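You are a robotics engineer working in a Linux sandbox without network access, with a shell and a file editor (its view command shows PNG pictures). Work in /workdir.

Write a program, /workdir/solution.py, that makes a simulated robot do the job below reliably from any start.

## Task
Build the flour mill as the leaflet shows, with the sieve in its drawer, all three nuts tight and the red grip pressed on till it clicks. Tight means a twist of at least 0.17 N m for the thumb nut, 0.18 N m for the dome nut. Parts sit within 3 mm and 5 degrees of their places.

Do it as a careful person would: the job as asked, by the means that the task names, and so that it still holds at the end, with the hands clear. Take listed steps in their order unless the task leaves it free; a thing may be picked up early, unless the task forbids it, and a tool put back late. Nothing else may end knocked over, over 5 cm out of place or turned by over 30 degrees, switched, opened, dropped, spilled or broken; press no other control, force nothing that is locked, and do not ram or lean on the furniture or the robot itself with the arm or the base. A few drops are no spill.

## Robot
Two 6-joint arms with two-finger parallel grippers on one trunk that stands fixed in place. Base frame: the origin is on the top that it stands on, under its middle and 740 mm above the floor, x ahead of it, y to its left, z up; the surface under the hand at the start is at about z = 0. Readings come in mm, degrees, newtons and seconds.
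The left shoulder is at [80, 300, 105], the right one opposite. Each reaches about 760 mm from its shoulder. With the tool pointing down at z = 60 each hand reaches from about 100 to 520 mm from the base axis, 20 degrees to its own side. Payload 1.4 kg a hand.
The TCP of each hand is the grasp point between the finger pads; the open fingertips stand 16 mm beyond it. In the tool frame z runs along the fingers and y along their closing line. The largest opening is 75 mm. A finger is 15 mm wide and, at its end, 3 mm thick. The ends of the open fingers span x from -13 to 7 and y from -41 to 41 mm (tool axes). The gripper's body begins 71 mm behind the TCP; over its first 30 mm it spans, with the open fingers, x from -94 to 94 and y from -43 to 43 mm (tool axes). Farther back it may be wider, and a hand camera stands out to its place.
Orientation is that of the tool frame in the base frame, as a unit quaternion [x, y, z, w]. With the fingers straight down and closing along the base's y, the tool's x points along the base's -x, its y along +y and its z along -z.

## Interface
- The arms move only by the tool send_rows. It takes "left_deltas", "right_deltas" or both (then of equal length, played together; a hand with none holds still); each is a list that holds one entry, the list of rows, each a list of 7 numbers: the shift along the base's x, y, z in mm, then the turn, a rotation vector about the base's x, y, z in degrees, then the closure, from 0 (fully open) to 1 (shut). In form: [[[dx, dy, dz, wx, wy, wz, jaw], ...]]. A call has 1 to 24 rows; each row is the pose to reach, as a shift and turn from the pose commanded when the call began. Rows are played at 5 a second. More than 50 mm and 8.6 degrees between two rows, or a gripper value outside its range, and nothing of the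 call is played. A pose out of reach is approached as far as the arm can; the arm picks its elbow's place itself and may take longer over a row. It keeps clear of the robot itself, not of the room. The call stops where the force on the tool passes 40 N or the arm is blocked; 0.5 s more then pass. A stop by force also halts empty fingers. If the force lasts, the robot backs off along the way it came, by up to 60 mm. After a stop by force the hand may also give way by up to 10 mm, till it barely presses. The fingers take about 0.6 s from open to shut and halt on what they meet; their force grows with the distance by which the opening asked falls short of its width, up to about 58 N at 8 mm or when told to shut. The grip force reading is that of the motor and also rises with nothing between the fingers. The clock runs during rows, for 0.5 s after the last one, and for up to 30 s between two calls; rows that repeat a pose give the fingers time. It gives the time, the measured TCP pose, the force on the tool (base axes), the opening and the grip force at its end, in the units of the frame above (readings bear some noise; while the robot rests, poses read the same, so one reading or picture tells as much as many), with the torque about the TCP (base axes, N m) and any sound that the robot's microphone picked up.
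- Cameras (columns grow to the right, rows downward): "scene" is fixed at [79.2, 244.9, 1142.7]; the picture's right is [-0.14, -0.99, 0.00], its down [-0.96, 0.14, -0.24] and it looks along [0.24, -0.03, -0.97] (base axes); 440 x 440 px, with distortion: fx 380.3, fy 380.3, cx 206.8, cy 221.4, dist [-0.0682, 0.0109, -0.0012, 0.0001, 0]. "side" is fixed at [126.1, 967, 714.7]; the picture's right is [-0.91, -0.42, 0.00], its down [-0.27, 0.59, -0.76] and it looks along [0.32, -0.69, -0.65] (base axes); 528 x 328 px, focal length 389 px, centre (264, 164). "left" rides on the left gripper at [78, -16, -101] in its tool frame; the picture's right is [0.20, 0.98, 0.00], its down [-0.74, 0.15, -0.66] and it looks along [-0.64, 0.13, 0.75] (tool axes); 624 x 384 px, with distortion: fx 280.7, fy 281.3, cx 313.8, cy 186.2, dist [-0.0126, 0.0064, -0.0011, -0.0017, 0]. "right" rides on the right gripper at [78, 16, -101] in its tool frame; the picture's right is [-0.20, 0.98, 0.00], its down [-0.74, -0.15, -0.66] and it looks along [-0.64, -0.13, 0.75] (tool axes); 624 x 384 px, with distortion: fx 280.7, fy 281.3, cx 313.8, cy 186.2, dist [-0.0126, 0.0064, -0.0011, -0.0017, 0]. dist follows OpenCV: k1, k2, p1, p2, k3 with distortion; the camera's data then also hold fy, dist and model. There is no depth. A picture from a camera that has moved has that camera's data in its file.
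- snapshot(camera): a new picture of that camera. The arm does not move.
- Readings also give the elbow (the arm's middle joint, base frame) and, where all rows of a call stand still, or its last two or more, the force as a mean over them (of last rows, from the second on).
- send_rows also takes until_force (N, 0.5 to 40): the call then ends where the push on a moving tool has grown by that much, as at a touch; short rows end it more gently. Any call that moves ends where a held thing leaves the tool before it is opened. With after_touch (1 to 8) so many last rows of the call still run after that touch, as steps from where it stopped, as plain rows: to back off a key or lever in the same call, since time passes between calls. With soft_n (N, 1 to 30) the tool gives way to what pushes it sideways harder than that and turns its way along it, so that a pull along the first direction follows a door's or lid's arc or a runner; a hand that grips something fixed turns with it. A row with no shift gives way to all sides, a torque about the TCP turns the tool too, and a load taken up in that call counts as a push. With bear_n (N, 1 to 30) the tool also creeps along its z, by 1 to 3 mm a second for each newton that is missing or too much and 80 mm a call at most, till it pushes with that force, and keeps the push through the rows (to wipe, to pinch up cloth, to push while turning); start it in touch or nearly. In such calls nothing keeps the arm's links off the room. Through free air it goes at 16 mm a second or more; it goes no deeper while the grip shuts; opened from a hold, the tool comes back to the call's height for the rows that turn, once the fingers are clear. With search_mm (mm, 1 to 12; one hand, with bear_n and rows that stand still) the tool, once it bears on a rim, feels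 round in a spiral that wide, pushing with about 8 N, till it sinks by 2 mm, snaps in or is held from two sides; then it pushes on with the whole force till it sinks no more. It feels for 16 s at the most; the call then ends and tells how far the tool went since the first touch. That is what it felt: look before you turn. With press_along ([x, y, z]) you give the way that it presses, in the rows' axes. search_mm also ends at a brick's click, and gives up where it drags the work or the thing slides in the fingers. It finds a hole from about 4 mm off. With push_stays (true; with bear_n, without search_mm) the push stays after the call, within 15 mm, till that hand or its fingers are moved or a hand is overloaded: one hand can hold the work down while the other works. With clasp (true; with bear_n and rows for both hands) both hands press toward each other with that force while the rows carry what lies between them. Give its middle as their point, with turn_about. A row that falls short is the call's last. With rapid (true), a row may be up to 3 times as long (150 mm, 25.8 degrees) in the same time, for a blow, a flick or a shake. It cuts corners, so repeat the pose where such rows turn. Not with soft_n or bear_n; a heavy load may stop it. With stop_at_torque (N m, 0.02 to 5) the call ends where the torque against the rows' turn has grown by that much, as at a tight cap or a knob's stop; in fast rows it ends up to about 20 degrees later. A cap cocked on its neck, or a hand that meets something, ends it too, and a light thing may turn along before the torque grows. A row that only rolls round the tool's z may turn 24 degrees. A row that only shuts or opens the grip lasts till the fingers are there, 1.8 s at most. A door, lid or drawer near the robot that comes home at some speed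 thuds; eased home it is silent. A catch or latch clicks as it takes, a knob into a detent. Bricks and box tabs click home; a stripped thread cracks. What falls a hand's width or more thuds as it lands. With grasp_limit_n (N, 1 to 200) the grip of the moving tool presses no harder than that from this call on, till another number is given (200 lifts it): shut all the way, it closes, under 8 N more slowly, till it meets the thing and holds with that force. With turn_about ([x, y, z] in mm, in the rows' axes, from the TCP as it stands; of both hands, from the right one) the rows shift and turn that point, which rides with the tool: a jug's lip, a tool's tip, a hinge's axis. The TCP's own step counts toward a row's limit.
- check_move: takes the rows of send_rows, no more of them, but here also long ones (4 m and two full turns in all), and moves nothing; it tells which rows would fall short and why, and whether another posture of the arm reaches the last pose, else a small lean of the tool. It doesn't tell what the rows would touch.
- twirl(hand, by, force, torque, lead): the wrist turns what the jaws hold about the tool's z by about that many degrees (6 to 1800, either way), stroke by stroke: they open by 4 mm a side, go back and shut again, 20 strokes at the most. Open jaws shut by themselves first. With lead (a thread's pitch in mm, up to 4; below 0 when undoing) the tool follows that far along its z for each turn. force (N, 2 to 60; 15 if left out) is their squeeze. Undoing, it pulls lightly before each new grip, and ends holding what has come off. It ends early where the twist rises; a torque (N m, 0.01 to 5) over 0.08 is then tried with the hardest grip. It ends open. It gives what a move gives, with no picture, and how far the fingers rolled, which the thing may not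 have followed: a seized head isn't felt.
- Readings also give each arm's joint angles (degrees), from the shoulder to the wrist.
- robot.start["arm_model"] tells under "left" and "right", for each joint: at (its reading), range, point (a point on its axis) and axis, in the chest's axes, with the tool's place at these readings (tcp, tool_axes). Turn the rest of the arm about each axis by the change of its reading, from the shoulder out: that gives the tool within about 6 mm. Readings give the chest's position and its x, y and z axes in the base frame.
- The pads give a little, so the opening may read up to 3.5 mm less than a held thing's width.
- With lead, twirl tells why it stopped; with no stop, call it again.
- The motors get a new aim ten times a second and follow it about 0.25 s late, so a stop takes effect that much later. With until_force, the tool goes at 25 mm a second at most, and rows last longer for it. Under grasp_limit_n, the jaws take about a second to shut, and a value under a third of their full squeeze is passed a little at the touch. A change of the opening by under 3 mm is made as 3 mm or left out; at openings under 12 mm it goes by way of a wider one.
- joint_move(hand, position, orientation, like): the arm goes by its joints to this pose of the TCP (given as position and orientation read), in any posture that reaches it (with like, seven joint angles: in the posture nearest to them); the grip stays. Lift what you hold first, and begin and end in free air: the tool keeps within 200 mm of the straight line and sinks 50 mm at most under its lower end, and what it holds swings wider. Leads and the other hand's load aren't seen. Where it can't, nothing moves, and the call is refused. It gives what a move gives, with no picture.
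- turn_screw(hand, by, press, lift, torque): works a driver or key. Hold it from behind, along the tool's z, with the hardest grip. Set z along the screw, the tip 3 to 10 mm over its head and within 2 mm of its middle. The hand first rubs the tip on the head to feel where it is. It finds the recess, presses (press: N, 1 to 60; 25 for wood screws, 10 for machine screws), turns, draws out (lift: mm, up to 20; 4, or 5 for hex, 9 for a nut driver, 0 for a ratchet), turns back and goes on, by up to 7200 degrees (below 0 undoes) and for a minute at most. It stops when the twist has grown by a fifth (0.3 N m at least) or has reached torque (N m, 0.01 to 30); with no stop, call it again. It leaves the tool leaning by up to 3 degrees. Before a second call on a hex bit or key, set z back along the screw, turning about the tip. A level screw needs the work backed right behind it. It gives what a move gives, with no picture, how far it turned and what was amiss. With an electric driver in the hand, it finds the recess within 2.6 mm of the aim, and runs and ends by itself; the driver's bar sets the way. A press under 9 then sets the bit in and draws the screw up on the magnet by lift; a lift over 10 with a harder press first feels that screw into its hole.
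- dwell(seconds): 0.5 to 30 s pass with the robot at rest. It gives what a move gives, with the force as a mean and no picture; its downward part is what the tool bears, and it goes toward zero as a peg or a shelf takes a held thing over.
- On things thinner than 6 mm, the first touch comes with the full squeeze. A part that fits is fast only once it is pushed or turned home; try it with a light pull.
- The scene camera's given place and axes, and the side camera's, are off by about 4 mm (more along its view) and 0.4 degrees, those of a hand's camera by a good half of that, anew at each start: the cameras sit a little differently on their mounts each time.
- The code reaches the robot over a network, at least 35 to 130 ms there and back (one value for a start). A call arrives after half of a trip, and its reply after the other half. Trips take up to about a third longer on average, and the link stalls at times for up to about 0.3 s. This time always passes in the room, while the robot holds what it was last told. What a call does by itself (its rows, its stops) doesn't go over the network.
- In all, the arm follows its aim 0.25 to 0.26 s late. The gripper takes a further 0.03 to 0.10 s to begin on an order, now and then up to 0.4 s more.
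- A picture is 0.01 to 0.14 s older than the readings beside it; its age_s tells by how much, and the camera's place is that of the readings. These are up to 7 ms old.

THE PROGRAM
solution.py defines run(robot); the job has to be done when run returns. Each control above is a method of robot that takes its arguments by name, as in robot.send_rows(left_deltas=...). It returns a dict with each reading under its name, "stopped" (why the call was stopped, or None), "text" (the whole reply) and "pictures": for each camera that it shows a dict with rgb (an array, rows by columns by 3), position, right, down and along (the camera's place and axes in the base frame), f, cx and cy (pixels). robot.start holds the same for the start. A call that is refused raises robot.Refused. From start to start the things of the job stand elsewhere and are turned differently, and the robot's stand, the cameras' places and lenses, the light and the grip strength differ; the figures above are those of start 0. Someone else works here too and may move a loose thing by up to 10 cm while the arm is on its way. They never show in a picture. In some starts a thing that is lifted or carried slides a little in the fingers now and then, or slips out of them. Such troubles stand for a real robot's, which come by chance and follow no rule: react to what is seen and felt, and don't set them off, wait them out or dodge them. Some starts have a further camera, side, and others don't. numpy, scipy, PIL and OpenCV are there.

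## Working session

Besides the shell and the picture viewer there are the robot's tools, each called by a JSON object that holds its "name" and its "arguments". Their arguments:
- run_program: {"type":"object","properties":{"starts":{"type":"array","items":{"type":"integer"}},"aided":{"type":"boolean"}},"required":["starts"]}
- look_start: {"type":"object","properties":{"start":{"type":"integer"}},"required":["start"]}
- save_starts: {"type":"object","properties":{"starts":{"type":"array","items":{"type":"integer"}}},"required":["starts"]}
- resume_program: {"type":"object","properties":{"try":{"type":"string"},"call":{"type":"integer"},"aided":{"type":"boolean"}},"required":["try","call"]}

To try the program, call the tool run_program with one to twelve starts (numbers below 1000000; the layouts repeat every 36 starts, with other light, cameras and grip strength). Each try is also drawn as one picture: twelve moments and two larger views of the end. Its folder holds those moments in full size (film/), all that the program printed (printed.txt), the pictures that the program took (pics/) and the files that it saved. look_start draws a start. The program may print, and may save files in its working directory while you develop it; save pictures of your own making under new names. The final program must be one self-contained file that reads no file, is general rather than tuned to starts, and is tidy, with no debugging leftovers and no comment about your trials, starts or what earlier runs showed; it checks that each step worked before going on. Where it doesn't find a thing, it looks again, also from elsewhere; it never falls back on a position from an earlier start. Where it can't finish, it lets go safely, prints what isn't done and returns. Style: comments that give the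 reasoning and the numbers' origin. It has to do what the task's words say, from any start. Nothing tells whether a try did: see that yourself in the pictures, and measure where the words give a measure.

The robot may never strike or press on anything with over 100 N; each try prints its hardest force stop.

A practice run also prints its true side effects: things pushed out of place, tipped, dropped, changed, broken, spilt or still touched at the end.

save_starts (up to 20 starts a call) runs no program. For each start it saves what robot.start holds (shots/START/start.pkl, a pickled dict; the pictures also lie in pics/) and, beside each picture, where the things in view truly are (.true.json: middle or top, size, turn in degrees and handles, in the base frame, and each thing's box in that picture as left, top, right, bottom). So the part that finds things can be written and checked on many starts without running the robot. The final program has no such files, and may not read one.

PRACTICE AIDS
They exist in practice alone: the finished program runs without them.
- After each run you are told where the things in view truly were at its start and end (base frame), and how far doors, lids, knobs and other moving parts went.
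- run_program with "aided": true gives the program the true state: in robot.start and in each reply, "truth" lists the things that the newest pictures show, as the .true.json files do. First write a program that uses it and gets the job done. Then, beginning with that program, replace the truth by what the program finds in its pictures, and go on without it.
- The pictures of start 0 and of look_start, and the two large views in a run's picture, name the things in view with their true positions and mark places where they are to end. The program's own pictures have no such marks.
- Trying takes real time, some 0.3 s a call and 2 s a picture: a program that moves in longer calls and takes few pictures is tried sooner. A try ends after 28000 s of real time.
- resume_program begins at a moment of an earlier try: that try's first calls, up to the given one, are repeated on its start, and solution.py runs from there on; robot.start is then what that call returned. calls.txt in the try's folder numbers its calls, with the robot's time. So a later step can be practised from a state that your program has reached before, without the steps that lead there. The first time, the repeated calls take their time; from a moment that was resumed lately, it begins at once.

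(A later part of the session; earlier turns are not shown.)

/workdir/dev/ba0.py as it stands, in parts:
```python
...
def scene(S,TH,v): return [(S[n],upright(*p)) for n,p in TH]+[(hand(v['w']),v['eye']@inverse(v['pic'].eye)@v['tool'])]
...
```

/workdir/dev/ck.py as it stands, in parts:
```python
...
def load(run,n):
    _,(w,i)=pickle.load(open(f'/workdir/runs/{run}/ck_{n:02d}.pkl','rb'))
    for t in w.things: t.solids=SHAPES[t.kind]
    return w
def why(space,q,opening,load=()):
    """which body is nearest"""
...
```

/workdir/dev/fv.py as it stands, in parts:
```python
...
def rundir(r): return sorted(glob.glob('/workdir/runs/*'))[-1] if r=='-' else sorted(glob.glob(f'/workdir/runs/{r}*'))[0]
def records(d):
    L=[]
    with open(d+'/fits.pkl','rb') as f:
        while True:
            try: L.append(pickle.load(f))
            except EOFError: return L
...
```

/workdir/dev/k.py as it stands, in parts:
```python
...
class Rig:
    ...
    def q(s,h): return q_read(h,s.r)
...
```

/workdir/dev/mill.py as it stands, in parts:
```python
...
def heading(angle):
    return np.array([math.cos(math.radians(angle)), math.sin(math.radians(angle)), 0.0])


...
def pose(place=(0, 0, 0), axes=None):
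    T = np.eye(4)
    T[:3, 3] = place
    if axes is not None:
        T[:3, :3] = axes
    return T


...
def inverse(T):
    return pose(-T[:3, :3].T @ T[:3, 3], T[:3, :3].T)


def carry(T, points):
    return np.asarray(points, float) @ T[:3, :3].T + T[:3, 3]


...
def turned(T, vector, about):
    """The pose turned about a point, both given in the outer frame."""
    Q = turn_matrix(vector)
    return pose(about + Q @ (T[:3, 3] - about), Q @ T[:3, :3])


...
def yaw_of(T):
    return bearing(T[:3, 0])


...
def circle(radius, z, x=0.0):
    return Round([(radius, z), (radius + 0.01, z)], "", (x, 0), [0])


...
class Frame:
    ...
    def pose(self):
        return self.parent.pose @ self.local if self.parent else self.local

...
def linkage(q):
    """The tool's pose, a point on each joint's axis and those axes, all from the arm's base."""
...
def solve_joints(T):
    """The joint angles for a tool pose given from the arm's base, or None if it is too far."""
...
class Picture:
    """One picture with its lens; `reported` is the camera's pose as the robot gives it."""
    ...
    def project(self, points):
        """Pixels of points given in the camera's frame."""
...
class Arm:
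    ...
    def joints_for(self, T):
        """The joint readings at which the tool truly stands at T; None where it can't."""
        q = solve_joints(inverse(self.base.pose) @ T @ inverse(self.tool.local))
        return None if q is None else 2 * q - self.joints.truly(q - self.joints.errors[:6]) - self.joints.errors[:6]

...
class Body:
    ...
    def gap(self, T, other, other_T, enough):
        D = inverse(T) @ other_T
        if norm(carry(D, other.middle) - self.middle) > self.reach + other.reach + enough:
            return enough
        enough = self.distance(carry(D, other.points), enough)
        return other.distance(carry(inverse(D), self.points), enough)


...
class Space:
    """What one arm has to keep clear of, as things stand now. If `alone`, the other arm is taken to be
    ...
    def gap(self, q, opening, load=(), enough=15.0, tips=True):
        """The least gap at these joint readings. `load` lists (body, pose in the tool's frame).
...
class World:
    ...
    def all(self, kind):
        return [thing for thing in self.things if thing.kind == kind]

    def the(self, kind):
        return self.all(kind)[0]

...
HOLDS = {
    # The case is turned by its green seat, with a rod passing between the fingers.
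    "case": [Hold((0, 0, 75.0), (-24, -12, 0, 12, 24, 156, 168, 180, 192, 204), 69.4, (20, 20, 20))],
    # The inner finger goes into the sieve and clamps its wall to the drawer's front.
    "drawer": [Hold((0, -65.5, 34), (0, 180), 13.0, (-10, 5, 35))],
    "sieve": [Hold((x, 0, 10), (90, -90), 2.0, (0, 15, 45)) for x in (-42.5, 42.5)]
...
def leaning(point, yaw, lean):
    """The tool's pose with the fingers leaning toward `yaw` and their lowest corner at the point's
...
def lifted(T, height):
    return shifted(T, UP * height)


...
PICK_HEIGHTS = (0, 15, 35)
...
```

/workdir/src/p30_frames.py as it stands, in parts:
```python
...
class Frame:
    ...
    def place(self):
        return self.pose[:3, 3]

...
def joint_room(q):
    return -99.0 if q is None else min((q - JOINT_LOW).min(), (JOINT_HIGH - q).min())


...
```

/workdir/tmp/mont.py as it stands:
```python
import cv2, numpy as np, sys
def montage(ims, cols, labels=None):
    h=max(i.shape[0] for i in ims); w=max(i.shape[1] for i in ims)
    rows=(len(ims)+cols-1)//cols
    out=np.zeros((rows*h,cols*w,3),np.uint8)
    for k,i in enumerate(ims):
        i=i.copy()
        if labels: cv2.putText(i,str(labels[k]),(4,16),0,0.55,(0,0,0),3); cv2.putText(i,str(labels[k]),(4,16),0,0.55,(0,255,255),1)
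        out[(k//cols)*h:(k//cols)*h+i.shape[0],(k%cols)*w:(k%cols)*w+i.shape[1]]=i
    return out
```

```bash
cd /workdir; grep -l "leant" runs/*/log.txt; for f in $(grep -l "leant" runs/04[7-9]*/log.txt); do echo $f; grep -oE "^[0-9]+ t=|the [a-z ]* leant[^']*'" $f | grep -B1 leant | grep -v '^--' | paste - - | awk -F'\t' '!s[$2]++'; done; echo; grep -c "robot's body" runs/04[5-9]*/log.txt | grep -v ":0"; n=$(grep -n "leant" runs/049_start24/log.txt | head -1 | cut -d: -f1); sed -n "$((n-4)),$((n+1))p" runs/049_start24/log.txt | cut -c1-330;  grep -c leant runs/049_start24/log.txt; grep -n "leant" runs/049_start24/log.txt | tail -1 | cut -c1-200; sed -n 230,238p runs/049_start24/calls.txt | cut -c1-200
```

```text
runs/044_start4/log.txt
runs/048_start16/log.txt
runs/049_start24/log.txt
runs/048_start16/log.txt
274 t=	the left forearm leant on something, up to 23 N'
runs/049_start24/log.txt
233 t=	the left upper arm leant on something, up to 13 N'
240 t=	the left upper arm leant on something, up to 10 N'
241 t=	the left upper arm leant on something, up to 8 N'
242 t=	the left upper arm leant on something, up to 4 N'
243 t=	the left upper arm leant on something, up to 11 N'
244 t=	the left upper arm leant on something, up to 9 N'

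runs/048_start16/log.txt:2
runs/049_start19/log.txt:1
runs/049_start20/log.txt:2
runs/049_start24/log.txt:1
== checkpoint 05 call 231 real 424s 352 MB
=== 5 the ring
  * way ring 5.5 left 50 [np.float64(3.2)]
232 t=414.9 r1.0 l 1 d [0. 0. 0. 0. 0. 0.] j0.00  got [ 0.2  0.1 -0.4] [ 0.4  0.4 -0. ] z 219.9 w 75.1 0.0 F [-1.1  0.6 -1.8] M [-0.02, -0.01, -0.02]  
233 t=435.2 r4.5 l 21 d [-179.8   -8.5 -129.4   -1.2   -2.1    1. ] j0.00  got [-179.4   -7.4 -131. ] [-0.4 -2.   1.4] z 88.9 w 75.1 0.0 F [ 1.7 -0.7  0.5] M [0.06, 0.04, 0.0] ['the left upper arm leant on something, up to 13 N'] 
234 look 1.3s case n772 e0.67 f0.56 s1 d1.3 | drawer n146 e0.76 f0.52 s4 d0.8 | ring n235 e0.69 f0.37 s3 d0.7
7
322:244 t=511.4 r7.6 l 24 d [ 31.  461.4 186.   69.1  15.7  28.7] j0.00  got [ 28.9 465.6 191.8] [68.5 15.2 29. ] z 309.9 w 75.1 0.1 F [ 0.  -0.9 -2.4] M [0.07, -0.09, 0.06] ['the left upper arm leant
230 407.4 s snapshot
231 410.3 s send_rows
232 414.9 s send_rows
233 435.2 s send_rows
234 435.3 s snapshot
235 438.0 s send_rows
236 438.1 s snapshot
237 439.7 s send_rows
238 440.7 s send_rows
```

```bash
cd /workdir; cat dev/x_self.py; ls runs/049_start24/pics | awk -F_ '$1>=230 && $1<=240'
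```

```text
from h import *
def run(robot):
    watchdog(400)
    w=World(robot); arm=w.builder; rng=np.random.default_rng(1); out=[]
    sp=Space(arm)
    for k in range(20000):
        if len(out)>=150: break
        r=rng.uniform(75,150); az=rng.uniform(-20,20); p=arm.origin[:3,3]*(1,1,0)+heading(az)*r+UP*rng.choice([2,17,37])
        T=leaning(p,az+rng.uniform(-120,120),rng.uniform(-45,30)); q=solve_joints(inverse(arm.origin)@T)
        if joint_room(q)<3: continue
        links=link_points(arm.origin,q); own=np.vstack([arm.origin[:3,3]-np.outer((0,35,70),UP),links[:9]]); hand=carry(T,PALM.points)
        D=cdist(hand,own); g=D.min()-LINK_RADIUS; i,j=np.unravel_index(D.argmin(),D.shape)
        if not -22<g<20: continue
        rep=robot.check_move(left_deltas=[arm.rows([T],[45])])
        out.append((g,q,T,rep['text'],PALM.points[i],j))
    pickle.dump(out,open('self.pkl','wb'))
231_left.json
231_left.png
233_left.json
233_left.png
235_left.json
235_left.png
237_left.json
237_left.png
```

```bash
cd /workdir; export PYTHONPATH=$PYTHONPATH:/workdir/tmp:/workdir/dev:/workdir/src OMP_NUM_THREADS=1
cat dev/ck.py | head -30; cat > tmp/q.py <<'E'
from h import *
d='runs/049_start24'
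n,(w,i)=pickle.load(open(d+'/ck_05.pkl','rb')); a=w.builder
for k in (234,236):
    p=pickle.load(open(f'{d}/raw/{k:04d}_left.pkl','rb'))
    E=pose(p['position'],np.array([p['right'],p['down'],p['along']]).T); T=E@inverse(a.mount); q=solve_joints(inverse(a.origin)@T)
    print(k,q.round(),carry(a.origin,linkage(q)[1]).round())
E
python tmp/q.py; ls runs/049_start24/raw | grep scene; python3 dev/short.py runs/049_start24/log.txt | grep -A16 "^238 " | cut -c1-220
```

```text
"""load a checkpoint's world"""
import sys,pickle; sys.path.insert(0,'/workdir/dev')
import mill; from mill import *
np.set_printoptions(precision=1,suppress=True,linewidth=170)
World.note=lambda s,*a:print('   ',*a)
def load(run,n):
    _,(w,i)=pickle.load(open(f'/workdir/runs/{run}/ck_{n:02d}.pkl','rb'))
    for t in w.things: t.solids=SHAPES[t.kind]
    return w
def why(space,q,opening,load=()):
    """which body is nearest"""
    out=[]; bodies=space.bodies; names=[]
    w=space.arm.world
    for b,T in bodies:
        names.append(next((t.kind for t in w.things if t.known and body_of(t.kind) is b),b.solids[0].colour))
    q=space.arm.joints.truly(q); T=space.base@linkage(q)[0]; links=link_points(space.base,q)
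    for nm,body,at in [('palm',PALM,T),('fingers',fingers_body(round(opening)),T)]:
        out+=[(round(body.gap(at,b,B,30)-4*(body is PALM),1),nm,n) for (b,B),n in zip(bodies,names)]
        out.append((round(carry(at,body.points)[:,2].min(),1),nm,'table'))
    own=np.vstack([space.base[:3,3]-np.outer((0,35,70),UP),links[:9]]); hand=carry(T,PALM.points[::3])
    out+=[(round((cdist(hand,own)-OWN_ROOM).min(),1),'palm','own'),(round(cdist(hand,space.links).min()-LINK_RADIUS-10,1),'palm','otherarm'),(round(cdist(links,space.links).min()-2*LINK_RADIUS-10,1),'links','otherarm')]
    out+=[(round(b.distance(carry(inverse(B),links),30+LINK_RADIUS)-LINK_RADIUS,1),'links',n) for (b,B),n in zip(bodies,names)]
    return [(float(a),b,c) for a,b,c in sorted(out)[:3]]
234 [-84. -40. 149.  26.  18.  18.] [[ 60. 300. 105.]
 [ 62. 280. 105.]
 [ 44. 448. 308.]
 [ 71. 198. 286.]
 [ 77. 146. 233.]
 [ 77. 146. 233.]]
236 [-84. -38. 156.  16.  18.  18.] [[ 60. 300. 105.]
 [ 62. 280. 105.]
 [ 44. 440. 314.]
 [ 71. 198. 250.]
 [ 77. 145. 198.]
 [ 77. 145. 198.]]
0021_scene.pkl
0021_scene.png
0084_scene.pkl
0084_scene.png
1001_scene.pkl
1001_scene.png
238 l2 d 0,0,0 got -0.1,0.1,-0.1 z44 w75.1 F0,0,1  
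239 l1 d 0,0,0 got 0,0,0 z44 w75.1 F0,0,0  
240 l4 d 0.3,0.4,45 got 0.3,0.7,40 z84 w75.1 F0,-1,-1  ['the left upper arm leant on something, up to 10 N']
 * way ring 6.1 right 50 [(2.7)]
 * TROUBLE no clear way
 in fit_part bring fetch pick take_hold park go route | truth:
241 l2 d -0.1,0.4,-5.3 got 0.1,0.7,-3.4 z81 w75.1 F0,-2,0  ['the left upper arm leant on something, up to 8 N']
242 l1 d 0,0,0 got 0,0.1,-0.1 z81 w75.1 F0,-2,1  ['the left upper arm leant on something, up to 4 N']
243 l4 d 0.5,1.1,42 got 0.7,0.3,37 z118 w75.1 F-1,-1,-1  ['the left upper arm leant on something, up to 11 N']
 * way ring 5.2 right 50 [(2.4)]
244 l24 d 31,461,186 r76/76 got 29,466,192 z310 w75.1 F0,-1,-2  ['the left upper arm leant on something, up to 9 N']
245 l8 d -0.7,44,-74 r22/22 got 0.8,41,-72 z238 w75.1 F0,0,1  
246 r1 d 0,0,0 got 0,0,0 z238 w75.1 F0,0,0  
247 r24 d -43,610,-102 r80/80 got -44,612,-103 z134 w75.1 F2,1,-2  
248 r5 d 0,-2.1,-37 r2/1 got -1.1,-3.5,-34 z101 w75.1 F0,0,1  
249 L case n508 e.63 f.83 s2 d1.4 | drawer n20 e.94 f.72 s1 d0.6 | ring n240 e.65 f.25 s3 d0.4
250 r5 d -0.3,0.9,-38 got 1.1,1.3,-37 z64 w75.1 F1,0,1 until_force:14 
```

```bash
cd /workdir; export PYTHONPATH=$PYTHONPATH:/workdir/tmp:/workdir/dev:/workdir/src OMP_NUM_THREADS=1
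ls runs/049_start24/pics | grep -E "side|scene" | head; ls runs/049_start24/film; python - <<'E'
from h import *
from mont import montage
import json
ims=[];names=[]
for d,f in (('049_start24','raw/0021_scene'),('049_start23','raw/0021_scene'),('049_start21','raw/0021_scene')):
    fs=sorted(glob.glob(f'runs/{d}/raw/*_scene.png'))[0]
    im=cv2.imread(fs); p=pickle.load(open(fs[:-3]+'pkl','rb')); p['rgb']=im[:,:,::-1]; P=Picture(p)
    im=cv2.resize(im,None,fx=1.5,fy=1.5,interpolation=cv2.INTER_CUBIC)
    for z,c in ((0,(0,255,0)),(150,(255,0,0)),(300,(0,0,255))):
        for y in range(300,900,50):
            u=P.project(carry(inverse(P.reported),np.array([0,y,z],float)))*1.5; cv2.circle(im,tuple(u.round().astype(int)),2,c,-1)
    ims.append(im); names.append(d)
cv2.imwrite('tmp/m.png',montage(ims,3,names))
E
```

```text
000_scene.json
000_scene.png
000_side.json
000_side.png
026_scene.json
026_scene.png
102_scene.json
102_scene.png
1058_scene.json
1058_scene.png
00_0s.png
01_45s.png
02_126s.png
03_177s.png
04_259s.png
05_405s.png
06_598s.png
07_918s.png
08_1073s.png
09_1260s.png
10_1555s.png
11_1674s.png
```

View /workdir/tmp/m.png

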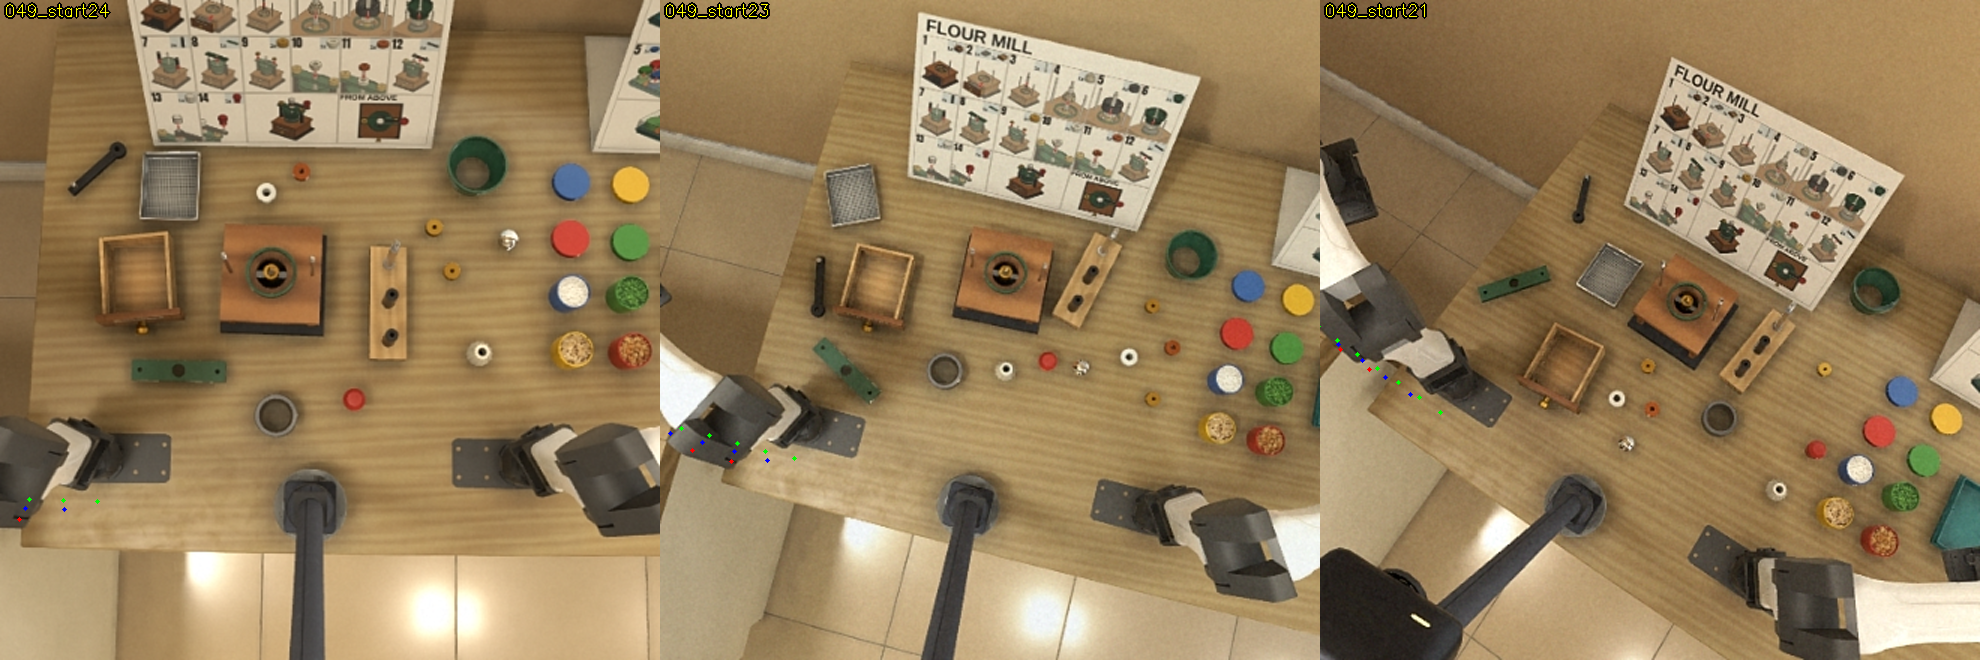

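```bash
cd /workdir; export PYTHONPATH=$PYTHONPATH:/workdir/tmp:/workdir/dev:/workdir/src OMP_NUM_THREADS=1
python - <<'E'
from h import *
from mont import montage
fs=['runs/049_start24/film/05_405s.png','runs/049_start24/pics/000_side.png']+sorted(glob.glob('runs/049_start24/raw/00[01]*_right.png'))[:2]+sorted(glob.glob('runs/049_start24/raw/00[012]*_left.png'))[3:5]
ims=[cv2.resize(cv2.imread(f),(624,400)) for f in fs]
ims=[im[::-1,::-1].copy() if 'raw' in f else im for im,f in zip(ims,fs)]
cv2.imwrite('tmp/m.png',montage(ims,3,[f[-16:] for f in fs]))
E
```

```text
(no output)
```

View /workdir/tmp/m.png

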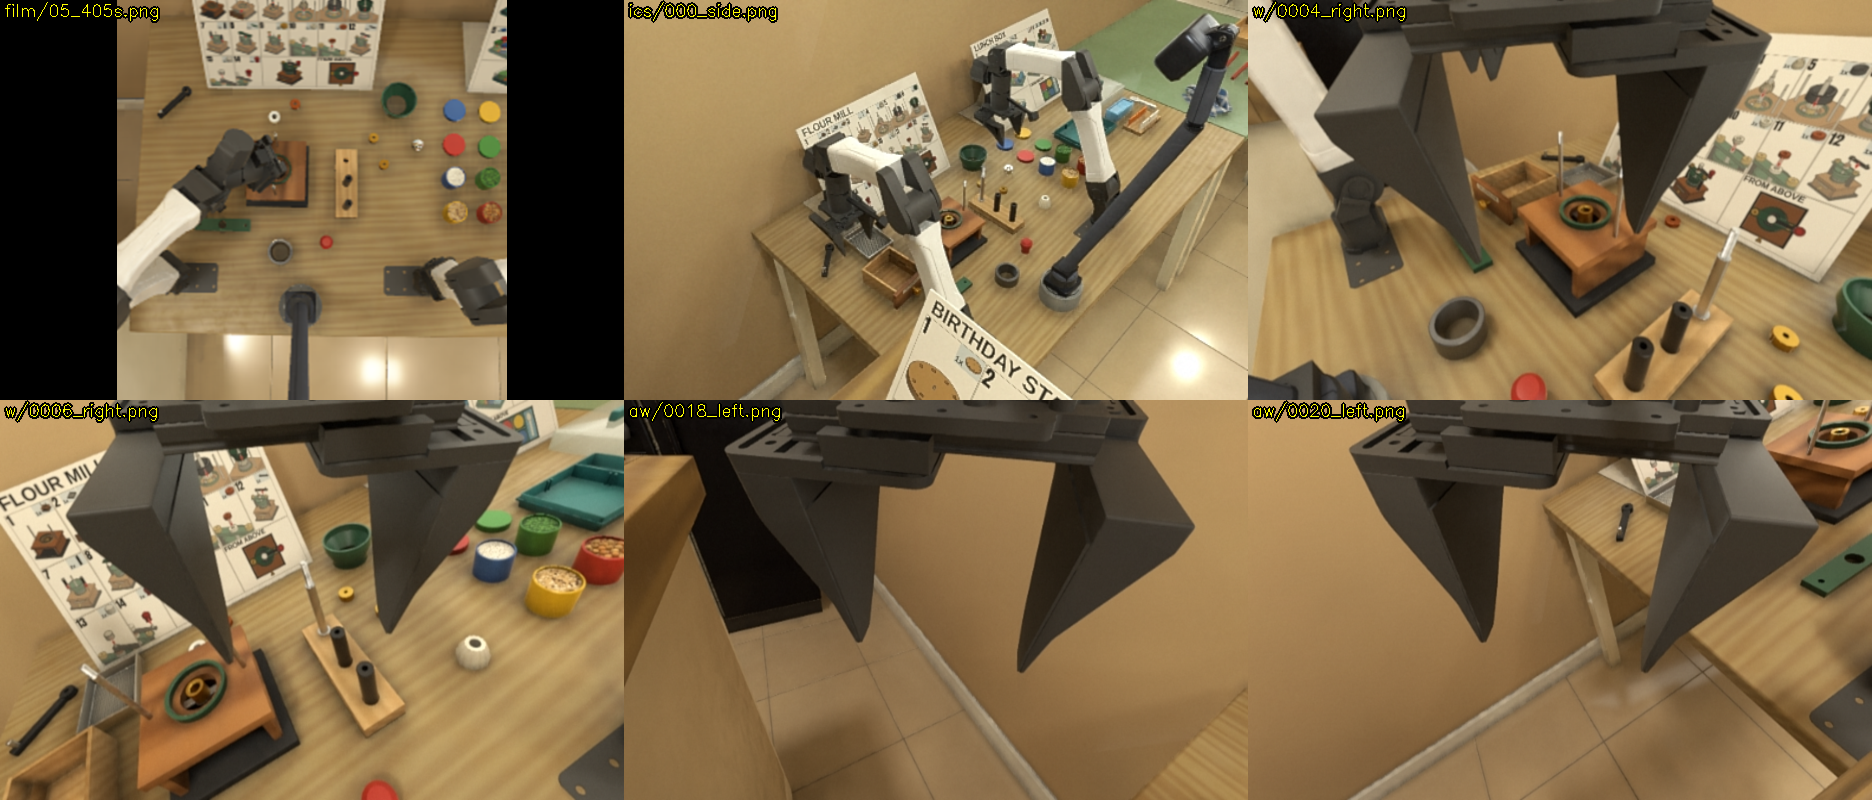

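```bash
cd /workdir; export PYTHONPATH=$PYTHONPATH:/workdir/tmp:/workdir/dev:/workdir/src OMP_NUM_THREADS=1
ls runs/049_start20/ck* | tail -1; cat > tmp/q.py <<'E'
from ck import *
w=load('049_start20',16); t=w.the('crank'); a=w.builder
print(t.place,yaw_of(t.pose),[ (x.kind,x.place.round()) for x in w.all('leaflet')], w.field.shape)
sp=Space(a,[t],alone=True)
for hold in HOLDS['crank']:
    for yaw in hold.yaws:
        for lean in (40,45,50,55,60):
            G=leaning(hold.point,yaw,lean); qs=[a.joints_for(lifted(t.pose@G,h)) for h in PICK_HEIGHTS]
            if qs[0] is not None: print(hold.point,yaw,lean,[round(joint_room(q),1) for q in qs],qs[0].round(),why(sp,qs[0],24))
E
python tmp/q.py; grep -n "def solve_joints" -A32 src/p30_frames.py; python - <<'E'
import json,glob,numpy as np
for d in sorted(glob.glob('/workdir/shots/*'),key=lambda s:int(s.split('/')[-1])):
    f=glob.glob(d+'/pics/*scene.true.json')
    if not f: continue
    J=json.load(open(f[0])); J=J if isinstance(J,list) else J.get('things',J)
    out=[]
    for t in J:
        c=t.get('centre') or t.get('middle')
        r=min(np.hypot(c[0]-60,c[1]-y) for y in (300,-300))
        if r>560 or r<150: out.append((t['name'],c[:2],round(r)))
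    print(d.split('/')[-1],out)
E
```

```text
runs/049_start20/ck_16.pkl
[598.5 658.2   0. ] -52.57301151634907 [('leaflet', array([533., 334.,   0.])), ('leaflet', array([ 533., -248.,    0.]))] (22, 3)
(85.0, 0, 12.0) 30 60 [np.float64(15.7), -99.0, -99.0] [ 36.  77.  18.  43. -47. -39.] [(-14.4, 'palm', 'table'), (6.6, 'palm', 'leaflet'), (11.9, 'fingers', 'table')]
(85.0, 0, 12.0) 60 45 [np.float64(28.4), np.float64(21.0), -99.0] [ 29.  67.  30.  38. -14. -14.] [(-11.6, 'palm', 'leaflet'), (2.0, 'fingers', 'leaflet'), (11.9, 'fingers', 'table')]
(85.0, 0, 12.0) 60 50 [np.float64(47.7), np.float64(45.0), np.float64(40.4)] [ 30.  59.  50.  23. -16. -13.] [(-12.4, 'palm', 'leaflet'), (1.4, 'fingers', 'leaflet'), (10.7, 'palm', 'table')]
(85.0, 0, 12.0) 60 55 [np.float64(59.4), np.float64(57.6), np.float64(54.6)] [ 30.  55.  61.  10. -17. -12.] [(-12.8, 'palm', 'leaflet'), (-1.9, 'palm', 'table'), (0.9, 'fingers', 'leaflet')]
(85.0, 0, 12.0) 60 60 [np.float64(66.1), np.float64(67.0), np.float64(64.7)] [ 31.  52.  70.  -1. -19. -11.] [(-14.4, 'palm', 'table'), (-13.3, 'palm', 'leaflet'), (0.4, 'fingers', 'leaflet')]
(85.0, 0, 12.0) 90 45 [np.float64(35.5), np.float64(30.9), np.float64(20.4)] [24. 64. 37. 33. 11. 11.] [(-38.3, 'palm', 'leaflet'), (-18.1, 'fingers', 'leaflet'), (-1.5, 'links', 'leaflet')]
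(85.0, 0, 12.0) 90 50 [np.float64(51.9), np.float64(49.5), np.float64(45.6)] [24. 57. 54. 19. 12. 10.] [(-39.6, 'palm', 'leaflet'), (-20.9, 'fingers', 'leaflet'), (8.1, 'links', 'leaflet')]
(85.0, 0, 12.0) 90 55 [np.float64(63.1), np.float64(61.3), np.float64(58.6)] [24. 53. 65.  7. 13.  9.] [(-39.8, 'palm', 'leaflet'), (-23.4, 'fingers', 'leaflet'), (-1.9, 'palm', 'table')]
(85.0, 0, 12.0) 90 60 [np.float64(67.6), np.float64(68.9), np.float64(68.3)] [23. 50. 74. -5. 14.  9.] [(-40.5, 'palm', 'leaflet'), (-25.6, 'fingers', 'leaflet'), (-14.4, 'palm', 'table')]
(85.0, 0, 12.0) 120 55 [np.float64(31.2), np.float64(26.3), -99.0] [18. 68. 33. 34. 40. 35.] [(-55.7, 'palm', 'leaflet'), (-38.3, 'links', 'leaflet'), (-27.3, 'fingers', 'leaflet')]
(85.0, 0, 12.0) 120 60 [np.float64(44.6), np.float64(43.4), np.float64(39.4)] [17. 63. 48. 20. 43. 33.] [(-55.3, 'palm', 'leaflet'), (-35.4, 'links', 'leaflet'), (-28.7, 'fingers', 'leaflet')]
122:def solve_joints(T):
123-    """The joint angles for a tool pose given from the arm's base, or None if it is too far."""
124-    wrist = T[:3, 3] - T[:3, :3] @ TCP
125-    turret = rz(bearing(wrist))
126-    M = turret.T @ T[:3, :3] @ FINGERS_DOWN
127-    slope = math.degrees(math.atan2(M[0, 2], M[2, 2]))
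128-    x, _, z = turret.T @ wrist + ry(slope)[:, 2] * WRIST - SHOULDER
129-    fore = math.hypot(FOREARM[0], FOREARM[2])
130-    cosine = (x * x + z * z - UPPER_ARM ** 2 - fore ** 2) / (2 * UPPER_ARM * fore)
131-    if abs(cosine) > 1:
132-        return None
133-    bend = math.acos(cosine)
134-    q1 = math.degrees(math.atan2(x, z) - math.atan2(fore * math.sin(bend), UPPER_ARM + fore * cosine))
135-    q2 = math.degrees(bend + math.atan2(FOREARM[2], FOREARM[0]))
136-    return np.array([bearing(wrist), q1, q2, wrap(slope + 180 - q1 - q2),
137-                     -math.degrees(math.asin(min(1.0, max(-1.0, M[1, 2])))), bearing(M[1, 1::-1])])
138-
139-
140-def joint_room(q):
141-    return -99.0 if q is None else min((q - JOINT_LOW).min(), (JOINT_HIGH - q).min())
142-
143-
144-def gravity_torques(q):
145-    """N m on each joint from rough link masses; the joints sag in proportion."""
146-    T, points, axes = linkage(q)
147-    middles = np.vstack([(points[1:4] + points[2:5]) / 2, points[4], carry(T, (-39, 0, -96))])
148-    weights = np.array([1.47, 0.98, 0.47, 0.4, 0.75]) * 9.81e-3
149-    levers = middles[None] - points[:, None]
150-    beyond = np.arange(5)[None] + 1 >= np.arange(6)[:, None]
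151-    moments = ((levers[..., 0] * axes[:, None, 1] - levers[..., 1] * axes[:, None, 0]) * weights * beyond)
152-    return moments.sum(1)
153-
154-
0 [('crank', [607.0, 546.0], 600)]
1 [('flour sieve', [623.0, 333.0], 564), ('copper spacer', [147.0, -194.0], 137)]
2 []
3 []
4 []
5 [('crank', [516.0, 651.0], 575)]
6 []
7 [('grinding ring', [156.0, -209.0], 132)]
8 [('thumb nut', [114.0, -215.0], 101)]
9 []
10 [('grinding cone', [199.0, 337.0], 144), ('crank', [551.0, 619.0], 586)]
11 []
12 []
13 []
14 [('thumb nut', [122.0, -196.0], 121)]
15 [('thumb nut', [141.0, -281.0], 83)]
16 [('grinding ring', [168.0, 371.0], 129), ('crank', [555.0, 685.0], 627)]
17 [('grinding cone', [174.0, 298.0], 114), ('crank', [545.0, 623.0], 583)]
18 [('flour drawer', [204.0, 339.0], 149)]
19 [('flour drawer', [205.0, 310.0], 145)]
20 [('copper spacer', [598.0, 66.0], 587), ('crank', [620.0, 624.0], 647), ('thumb nut', [112.0, 197.0], 115)]
21 [('grinding cone', [204.0, -273.0], 147)]
22 []
23 [('bridge bar', [165.0, 255.0], 114)]
24 []
25 []
26 [('bearing bush', [187.0, 278.0], 129), ('dome nut', [196.0, 361.0], 149)]
27 [('thumb nut', [140.0, -187.0], 138)]
28 [('flour sieve', [625.0, 291.0], 565)]
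29 []
30 [('crank', [628.0, 330.0], 569)]
31 [('grinding cone', [146.0, -182.0], 146)]
32 [('grinding cone', [150.0, 313.0], 91), ('bearing bush', [174.0, 250.0], 124), ('thumb nut', [206.0, 318.0], 147), ('thumb nut', [129.0, 417.0], 136)]
33 []
34 []
35 [('thumb nut', [199.0, 338.0], 144), ('thumb nut', [88.0, 181.0], 122)]
36 [('crank', [607.0, 546.0], 600)]
37 [('flour sieve', [623.0, 333.0], 564), ('copper spacer', [147.0, -194.0], 137)]
38 []
39 []
```

```bash
cd /workdir; export PYTHONPATH=$PYTHONPATH:/workdir/tmp:/workdir/dev:/workdir/src OMP_NUM_THREADS=1
cat > tmp/q.py <<'E'
from ck import *
w=load('049_start20',16); t=w.the('crank'); a=w.builder
sp=Space(a,[t],alone=True); out=[]
for z in (12,15):
    for yaw in range(25,62,3):
        for lean in range(44,60,2):
          for roll in (-20,-10,0,10,20):
            G=leaning((85,0,z),yaw,lean)
            G=turned(G,heading(yaw)*roll,np.array([85,0,z+4.]))
            qs=[a.joints_for(lifted(t.pose@G,h)) for h in PICK_HEIGHTS]
            r=min(map(joint_room,qs))
            if r>3: out.append((min(sp.gap(q,24,tips=False) for q in qs),z,yaw,lean,roll,round(r),why(sp,qs[0],24)[:2]))
for o in [o for o in sorted(out,reverse=True) if o[4]==0][:8]+sorted(out,reverse=True)[:6]: print(o)
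print(w.the('leaflet').pose.round(2))
E
python tmp/q.py; python - <<'E'
import cv2
a=cv2.imread('/workdir/runs/049_start20/pics/000_scene.png'); a=cv2.resize(a,None,fx=2,fy=2,interpolation=cv2.INTER_CUBIC); cv2.imwrite('/workdir/tmp/m.png',a)
E
```

```text
(np.float64(-0.5463073975268458), 12, 40, 54, 0, 13, [(-0.4, 'palm', 'leaflet'), (0.6, 'palm', 'table')])
(np.float64(-1.1720640087654601), 12, 43, 54, 0, 29, [(-1.2, 'palm', 'leaflet'), (0.6, 'palm', 'table')])
(np.float64(-1.1731559719840448), 15, 43, 54, 0, 28, [(-1.2, 'palm', 'leaflet'), (3.6, 'palm', 'table')])
(np.float64(-1.4246580056128977), 15, 40, 56, 0, 29, [(-1.4, 'palm', 'table'), (0.6, 'palm', 'leaflet')])
(np.float64(-1.4267704493789068), 15, 43, 56, 0, 36, [(-1.4, 'palm', 'table'), (-0.4, 'palm', 'leaflet')])
(np.float64(-1.4283965282364761), 15, 46, 56, 0, 42, [(-1.4, 'palm', 'table'), (-1.3, 'palm', 'leaflet')])
(np.float64(-1.834480217859408), 12, 46, 54, 0, 36, [(-1.8, 'palm', 'leaflet'), (0.6, 'palm', 'table')])
(np.float64(-1.8355664494549728), 15, 46, 54, 0, 35, [(-1.8, 'palm', 'leaflet'), (3.6, 'palm', 'table')])
(np.float64(1.6110076260567041), 15, 55, 52, -10, 24, [(2.0, 'palm', 'leaflet'), (2.8, 'palm', 'table')])
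(np.float64(-0.246583176237138), 12, 55, 52, -10, 26, [(-0.2, 'palm', 'table'), (2.0, 'palm', 'leaflet')])
(np.float64(-0.5463073975268458), 12, 40, 54, 0, 13, [(-0.4, 'palm', 'leaflet'), (0.6, 'palm', 'table')])
(np.float64(-0.7568877334304602), 12, 58, 50, -10, 19, [(-0.7, 'palm', 'leaflet'), (4.7, 'palm', 'table')])
(np.float64(-0.9750864067004841), 15, 58, 50, -10, 15, [(-0.8, 'palm', 'leaflet'), (7.7, 'palm', 'table')])
(np.float64(-1.1720640087654601), 12, 43, 54, 0, 29, [(-1.2, 'palm', 'leaflet'), (0.6, 'palm', 'table')])
[[  1.    0.    0.  532.6]
 [ -0.    1.    0.  334.4]
 [ -0.   -0.    1.    0. ]
 [  0.    0.    0.    1. ]]
```

View /workdir/tmp/m.png

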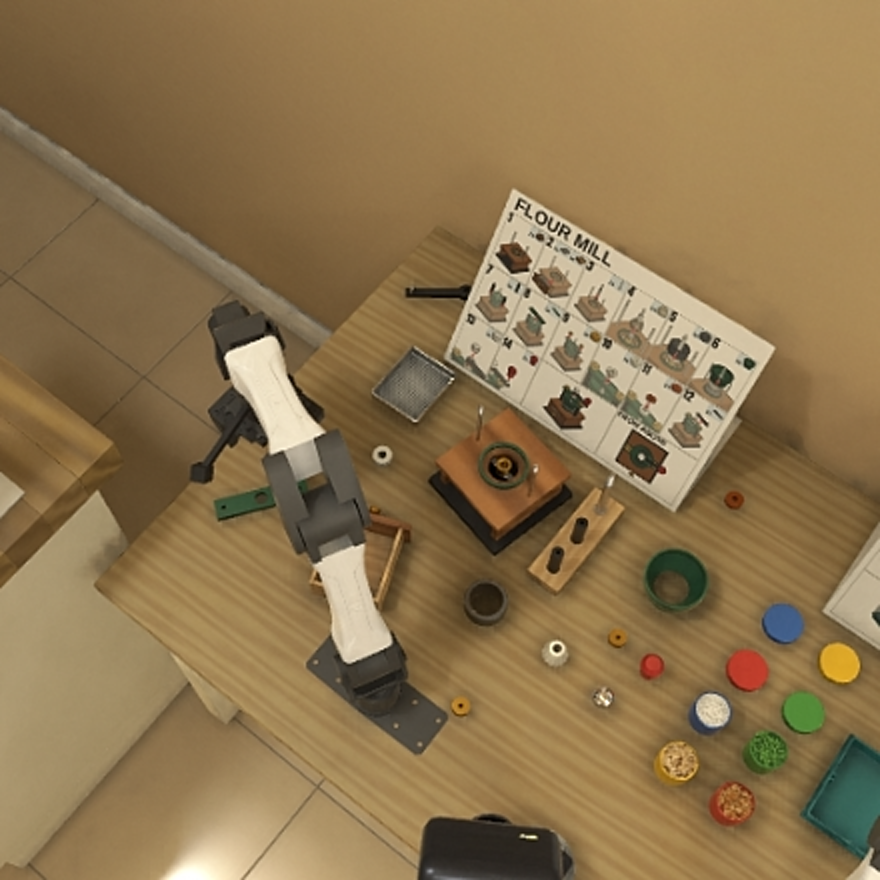

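```bash
cd /workdir; export PYTHONPATH=$PYTHONPATH:/workdir/tmp:/workdir/dev:/workdir/src OMP_NUM_THREADS=1
grep "took" runs/049_start20/log.txt | tr '\n' ' '; cat > tmp/q.py <<'E'
from fv import *
d=rundir('049_start20'); L=[r for r in records(d) if r['kind']=='crank']
print([(r['n'],round(r['edge'],2),r['good']) for r in L])
ims=[]
for f in sorted(glob.glob(d+'/raw/00[012]*_left.png'))[:6]:
    ims.append(cv2.imread(f)[::-1,::-1].copy())
cv2.imwrite('/workdir/tmp/m.png',montage(ims,3,['']*len(ims)))
E
python tmp/q.py; cat dev/det.py | head -50
```

```text
  * took leaflet 1.5 0   * took case 1.29 0   * took sieve 1.49 0   * took hopper 1.42 0   * took ring 1.28 0   * took rack 1.15 0   * took bridge 0.98 0   * took case 3.14 0   * took leaflet 2.45 0   * took leaflet 1.06 0   * took hopper 3.16 0   * took bridge 2.68 0   * took rack 2.63 0   * took ring 2.58 0   * took sieve 2.56 0   * took drawer 2.2 0   * took bush 3.96 0   * took grip 3.59 0   * took thumb nut 3.54 0   * took cone 3.31 0   * took spacer 2.88 0   * took thumb nut 2.71 0   * took dome nut 1.49 0   * took case 3.21 0   * took leaflet 2.66 0   * took leaflet 1.75 0   * took bridge 3.47 0   * took hopper 3.15 0   * took drawer 2.87 0   * took rack 2.73 0   * took sieve 2.7 0   * took ring 2.52 0   * took crank 2.16 0   * took bush 3.95 0   * took spacer 3.71 0   * took grip 3.57 0   * took thumb nut 3.54 0   * took cone 3.35 0   * took thumb nut 3.26 0   * took dome nut 1.44 0 [(39, np.float64(0.61), True), (39, np.float64(0.61), True), (39, np.float64(0.6), True), (39, np.float64(0.74), True), (39, np.float64(0.93), True), (39, np.float64(0.41), False), (42, np.float64(0.94), True), (44, np.float64(0.91), True), (46, np.float64(0.89), True), (109, np.float64(0.53), True), (111, np.float64(0.5), True),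 (116, np.float64(0.76), True), (199, np.float64(0.64), True)]
"""offline detector test on runs/*/survey.pkl"""
from h import *
import h
class Replay:
    class Refused(Exception): pass
    def __init__(s,d): s.d=d; s.start=d['start']; s.next=None
    def snapshot(s,camera): return dict(pictures={camera:s.next})
def views_of(d):
    R=Replay(d); w=World(R); V=[]
    for s,a in w.arms.items(): w.set_mount(a,Picture(R.start['pictures'][s]))
    for side,v,pic,reads in d['views']:
        for s,a in w.arms.items(): a.note(reads[s])
        R.next=pic; V.append(View(w,w.arms[side]))
    R.next=d['scene']; V.append(View(w)); return w,V
def true_list(d):
    T={}
    for L in [d['start']['truth']]+d['truth']:
        for t in (L['things'] if isinstance(L,dict) else L or []): T[t['name'],tuple(t['centre'][:2])]=tpose(t)
    return list(T.values())
def report(w,d,kinds=None):
    out=[]; errs=[]
    for k,T in true_list(d):
        if kinds and k not in kinds: continue
        c=[t for t in w.all(k) if t.known]
        if not c: out.append(f'MISSING {k} {T[:2,3]}'); continue
        t=min(c,key=lambda t:norm(t.place-T[:3,3])); e=norm((t.place-T[:3,3])[:2]); y=0 if k in ROUND else wrap(yaw_of(t.pose)-yaw_of(T),180 if k in('bridge','sieve') else 360)
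        errs.append(e)
        if e>12 or abs(y)>5: out.append(f'WRONG {k} {T[:2,3]} e{e:.0f} y{y:.0f}')
    return f'med {np.median(errs):.1f} max {max(errs):.1f} '+'; '.join(out)
def picture_of(w,V,name):
    ims=[]
    for v in V:
        im=v.picture.rgb[:,:,::-1].copy()
        for t in w.things:
            if t.known and norm(t.place-v.at[:3,3])<2000:
                s=Sight(v.picture,v.at,t.solids,t.pose,v.robot+[(o.solids,o.pose) for o in w.things if o.known and o is not t])
                for u in s.pixels(s.points): im[int(round(u[1])),int(round(u[0]))]=(255,255,0)
        if v.eye is w.overhead: im=np.pad(cv2.resize(im,(384,384),interpolation=cv2.INTER_AREA),((0,0),(0,240),(0,0)))
        else: im=im[::-1,::-1]
        ims.append(im)
    ims+=[ims[0]*0]*(12-len(ims)); cv2.imwrite(name,np.vstack([np.hstack(ims[i:i+3]) for i in (0,3,6,9)]))
if __name__=='__main__':
    verbose='-v' in sys.argv; World.note=(lambda s,*a:print(*a)) if verbose else (lambda s,*a:None)
    def lf(s,picture,eye,thing,found,wide):
        if verbose: print('' if found.good else 'BAD',thing.kind[:4],found.count,round(found.edge,2),found.fill and round(found.fill,2),round(found.surprise),end=' |')
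    World.log_fit=lf
    args=[a for a in sys.argv[1:] if a[0]!='-']; fs=sorted(glob.glob('/workdir/runs/*/survey.pkl'),key=lambda f:int(f.split('start')[1].split('/')[0]))
    for f in fs[::2] if '-0' in sys.argv else fs[1::2] if '-1' in sys.argv else fs:
        n=f.split('start')[1].split('/')[0]
        if args and n not in args: continue
```

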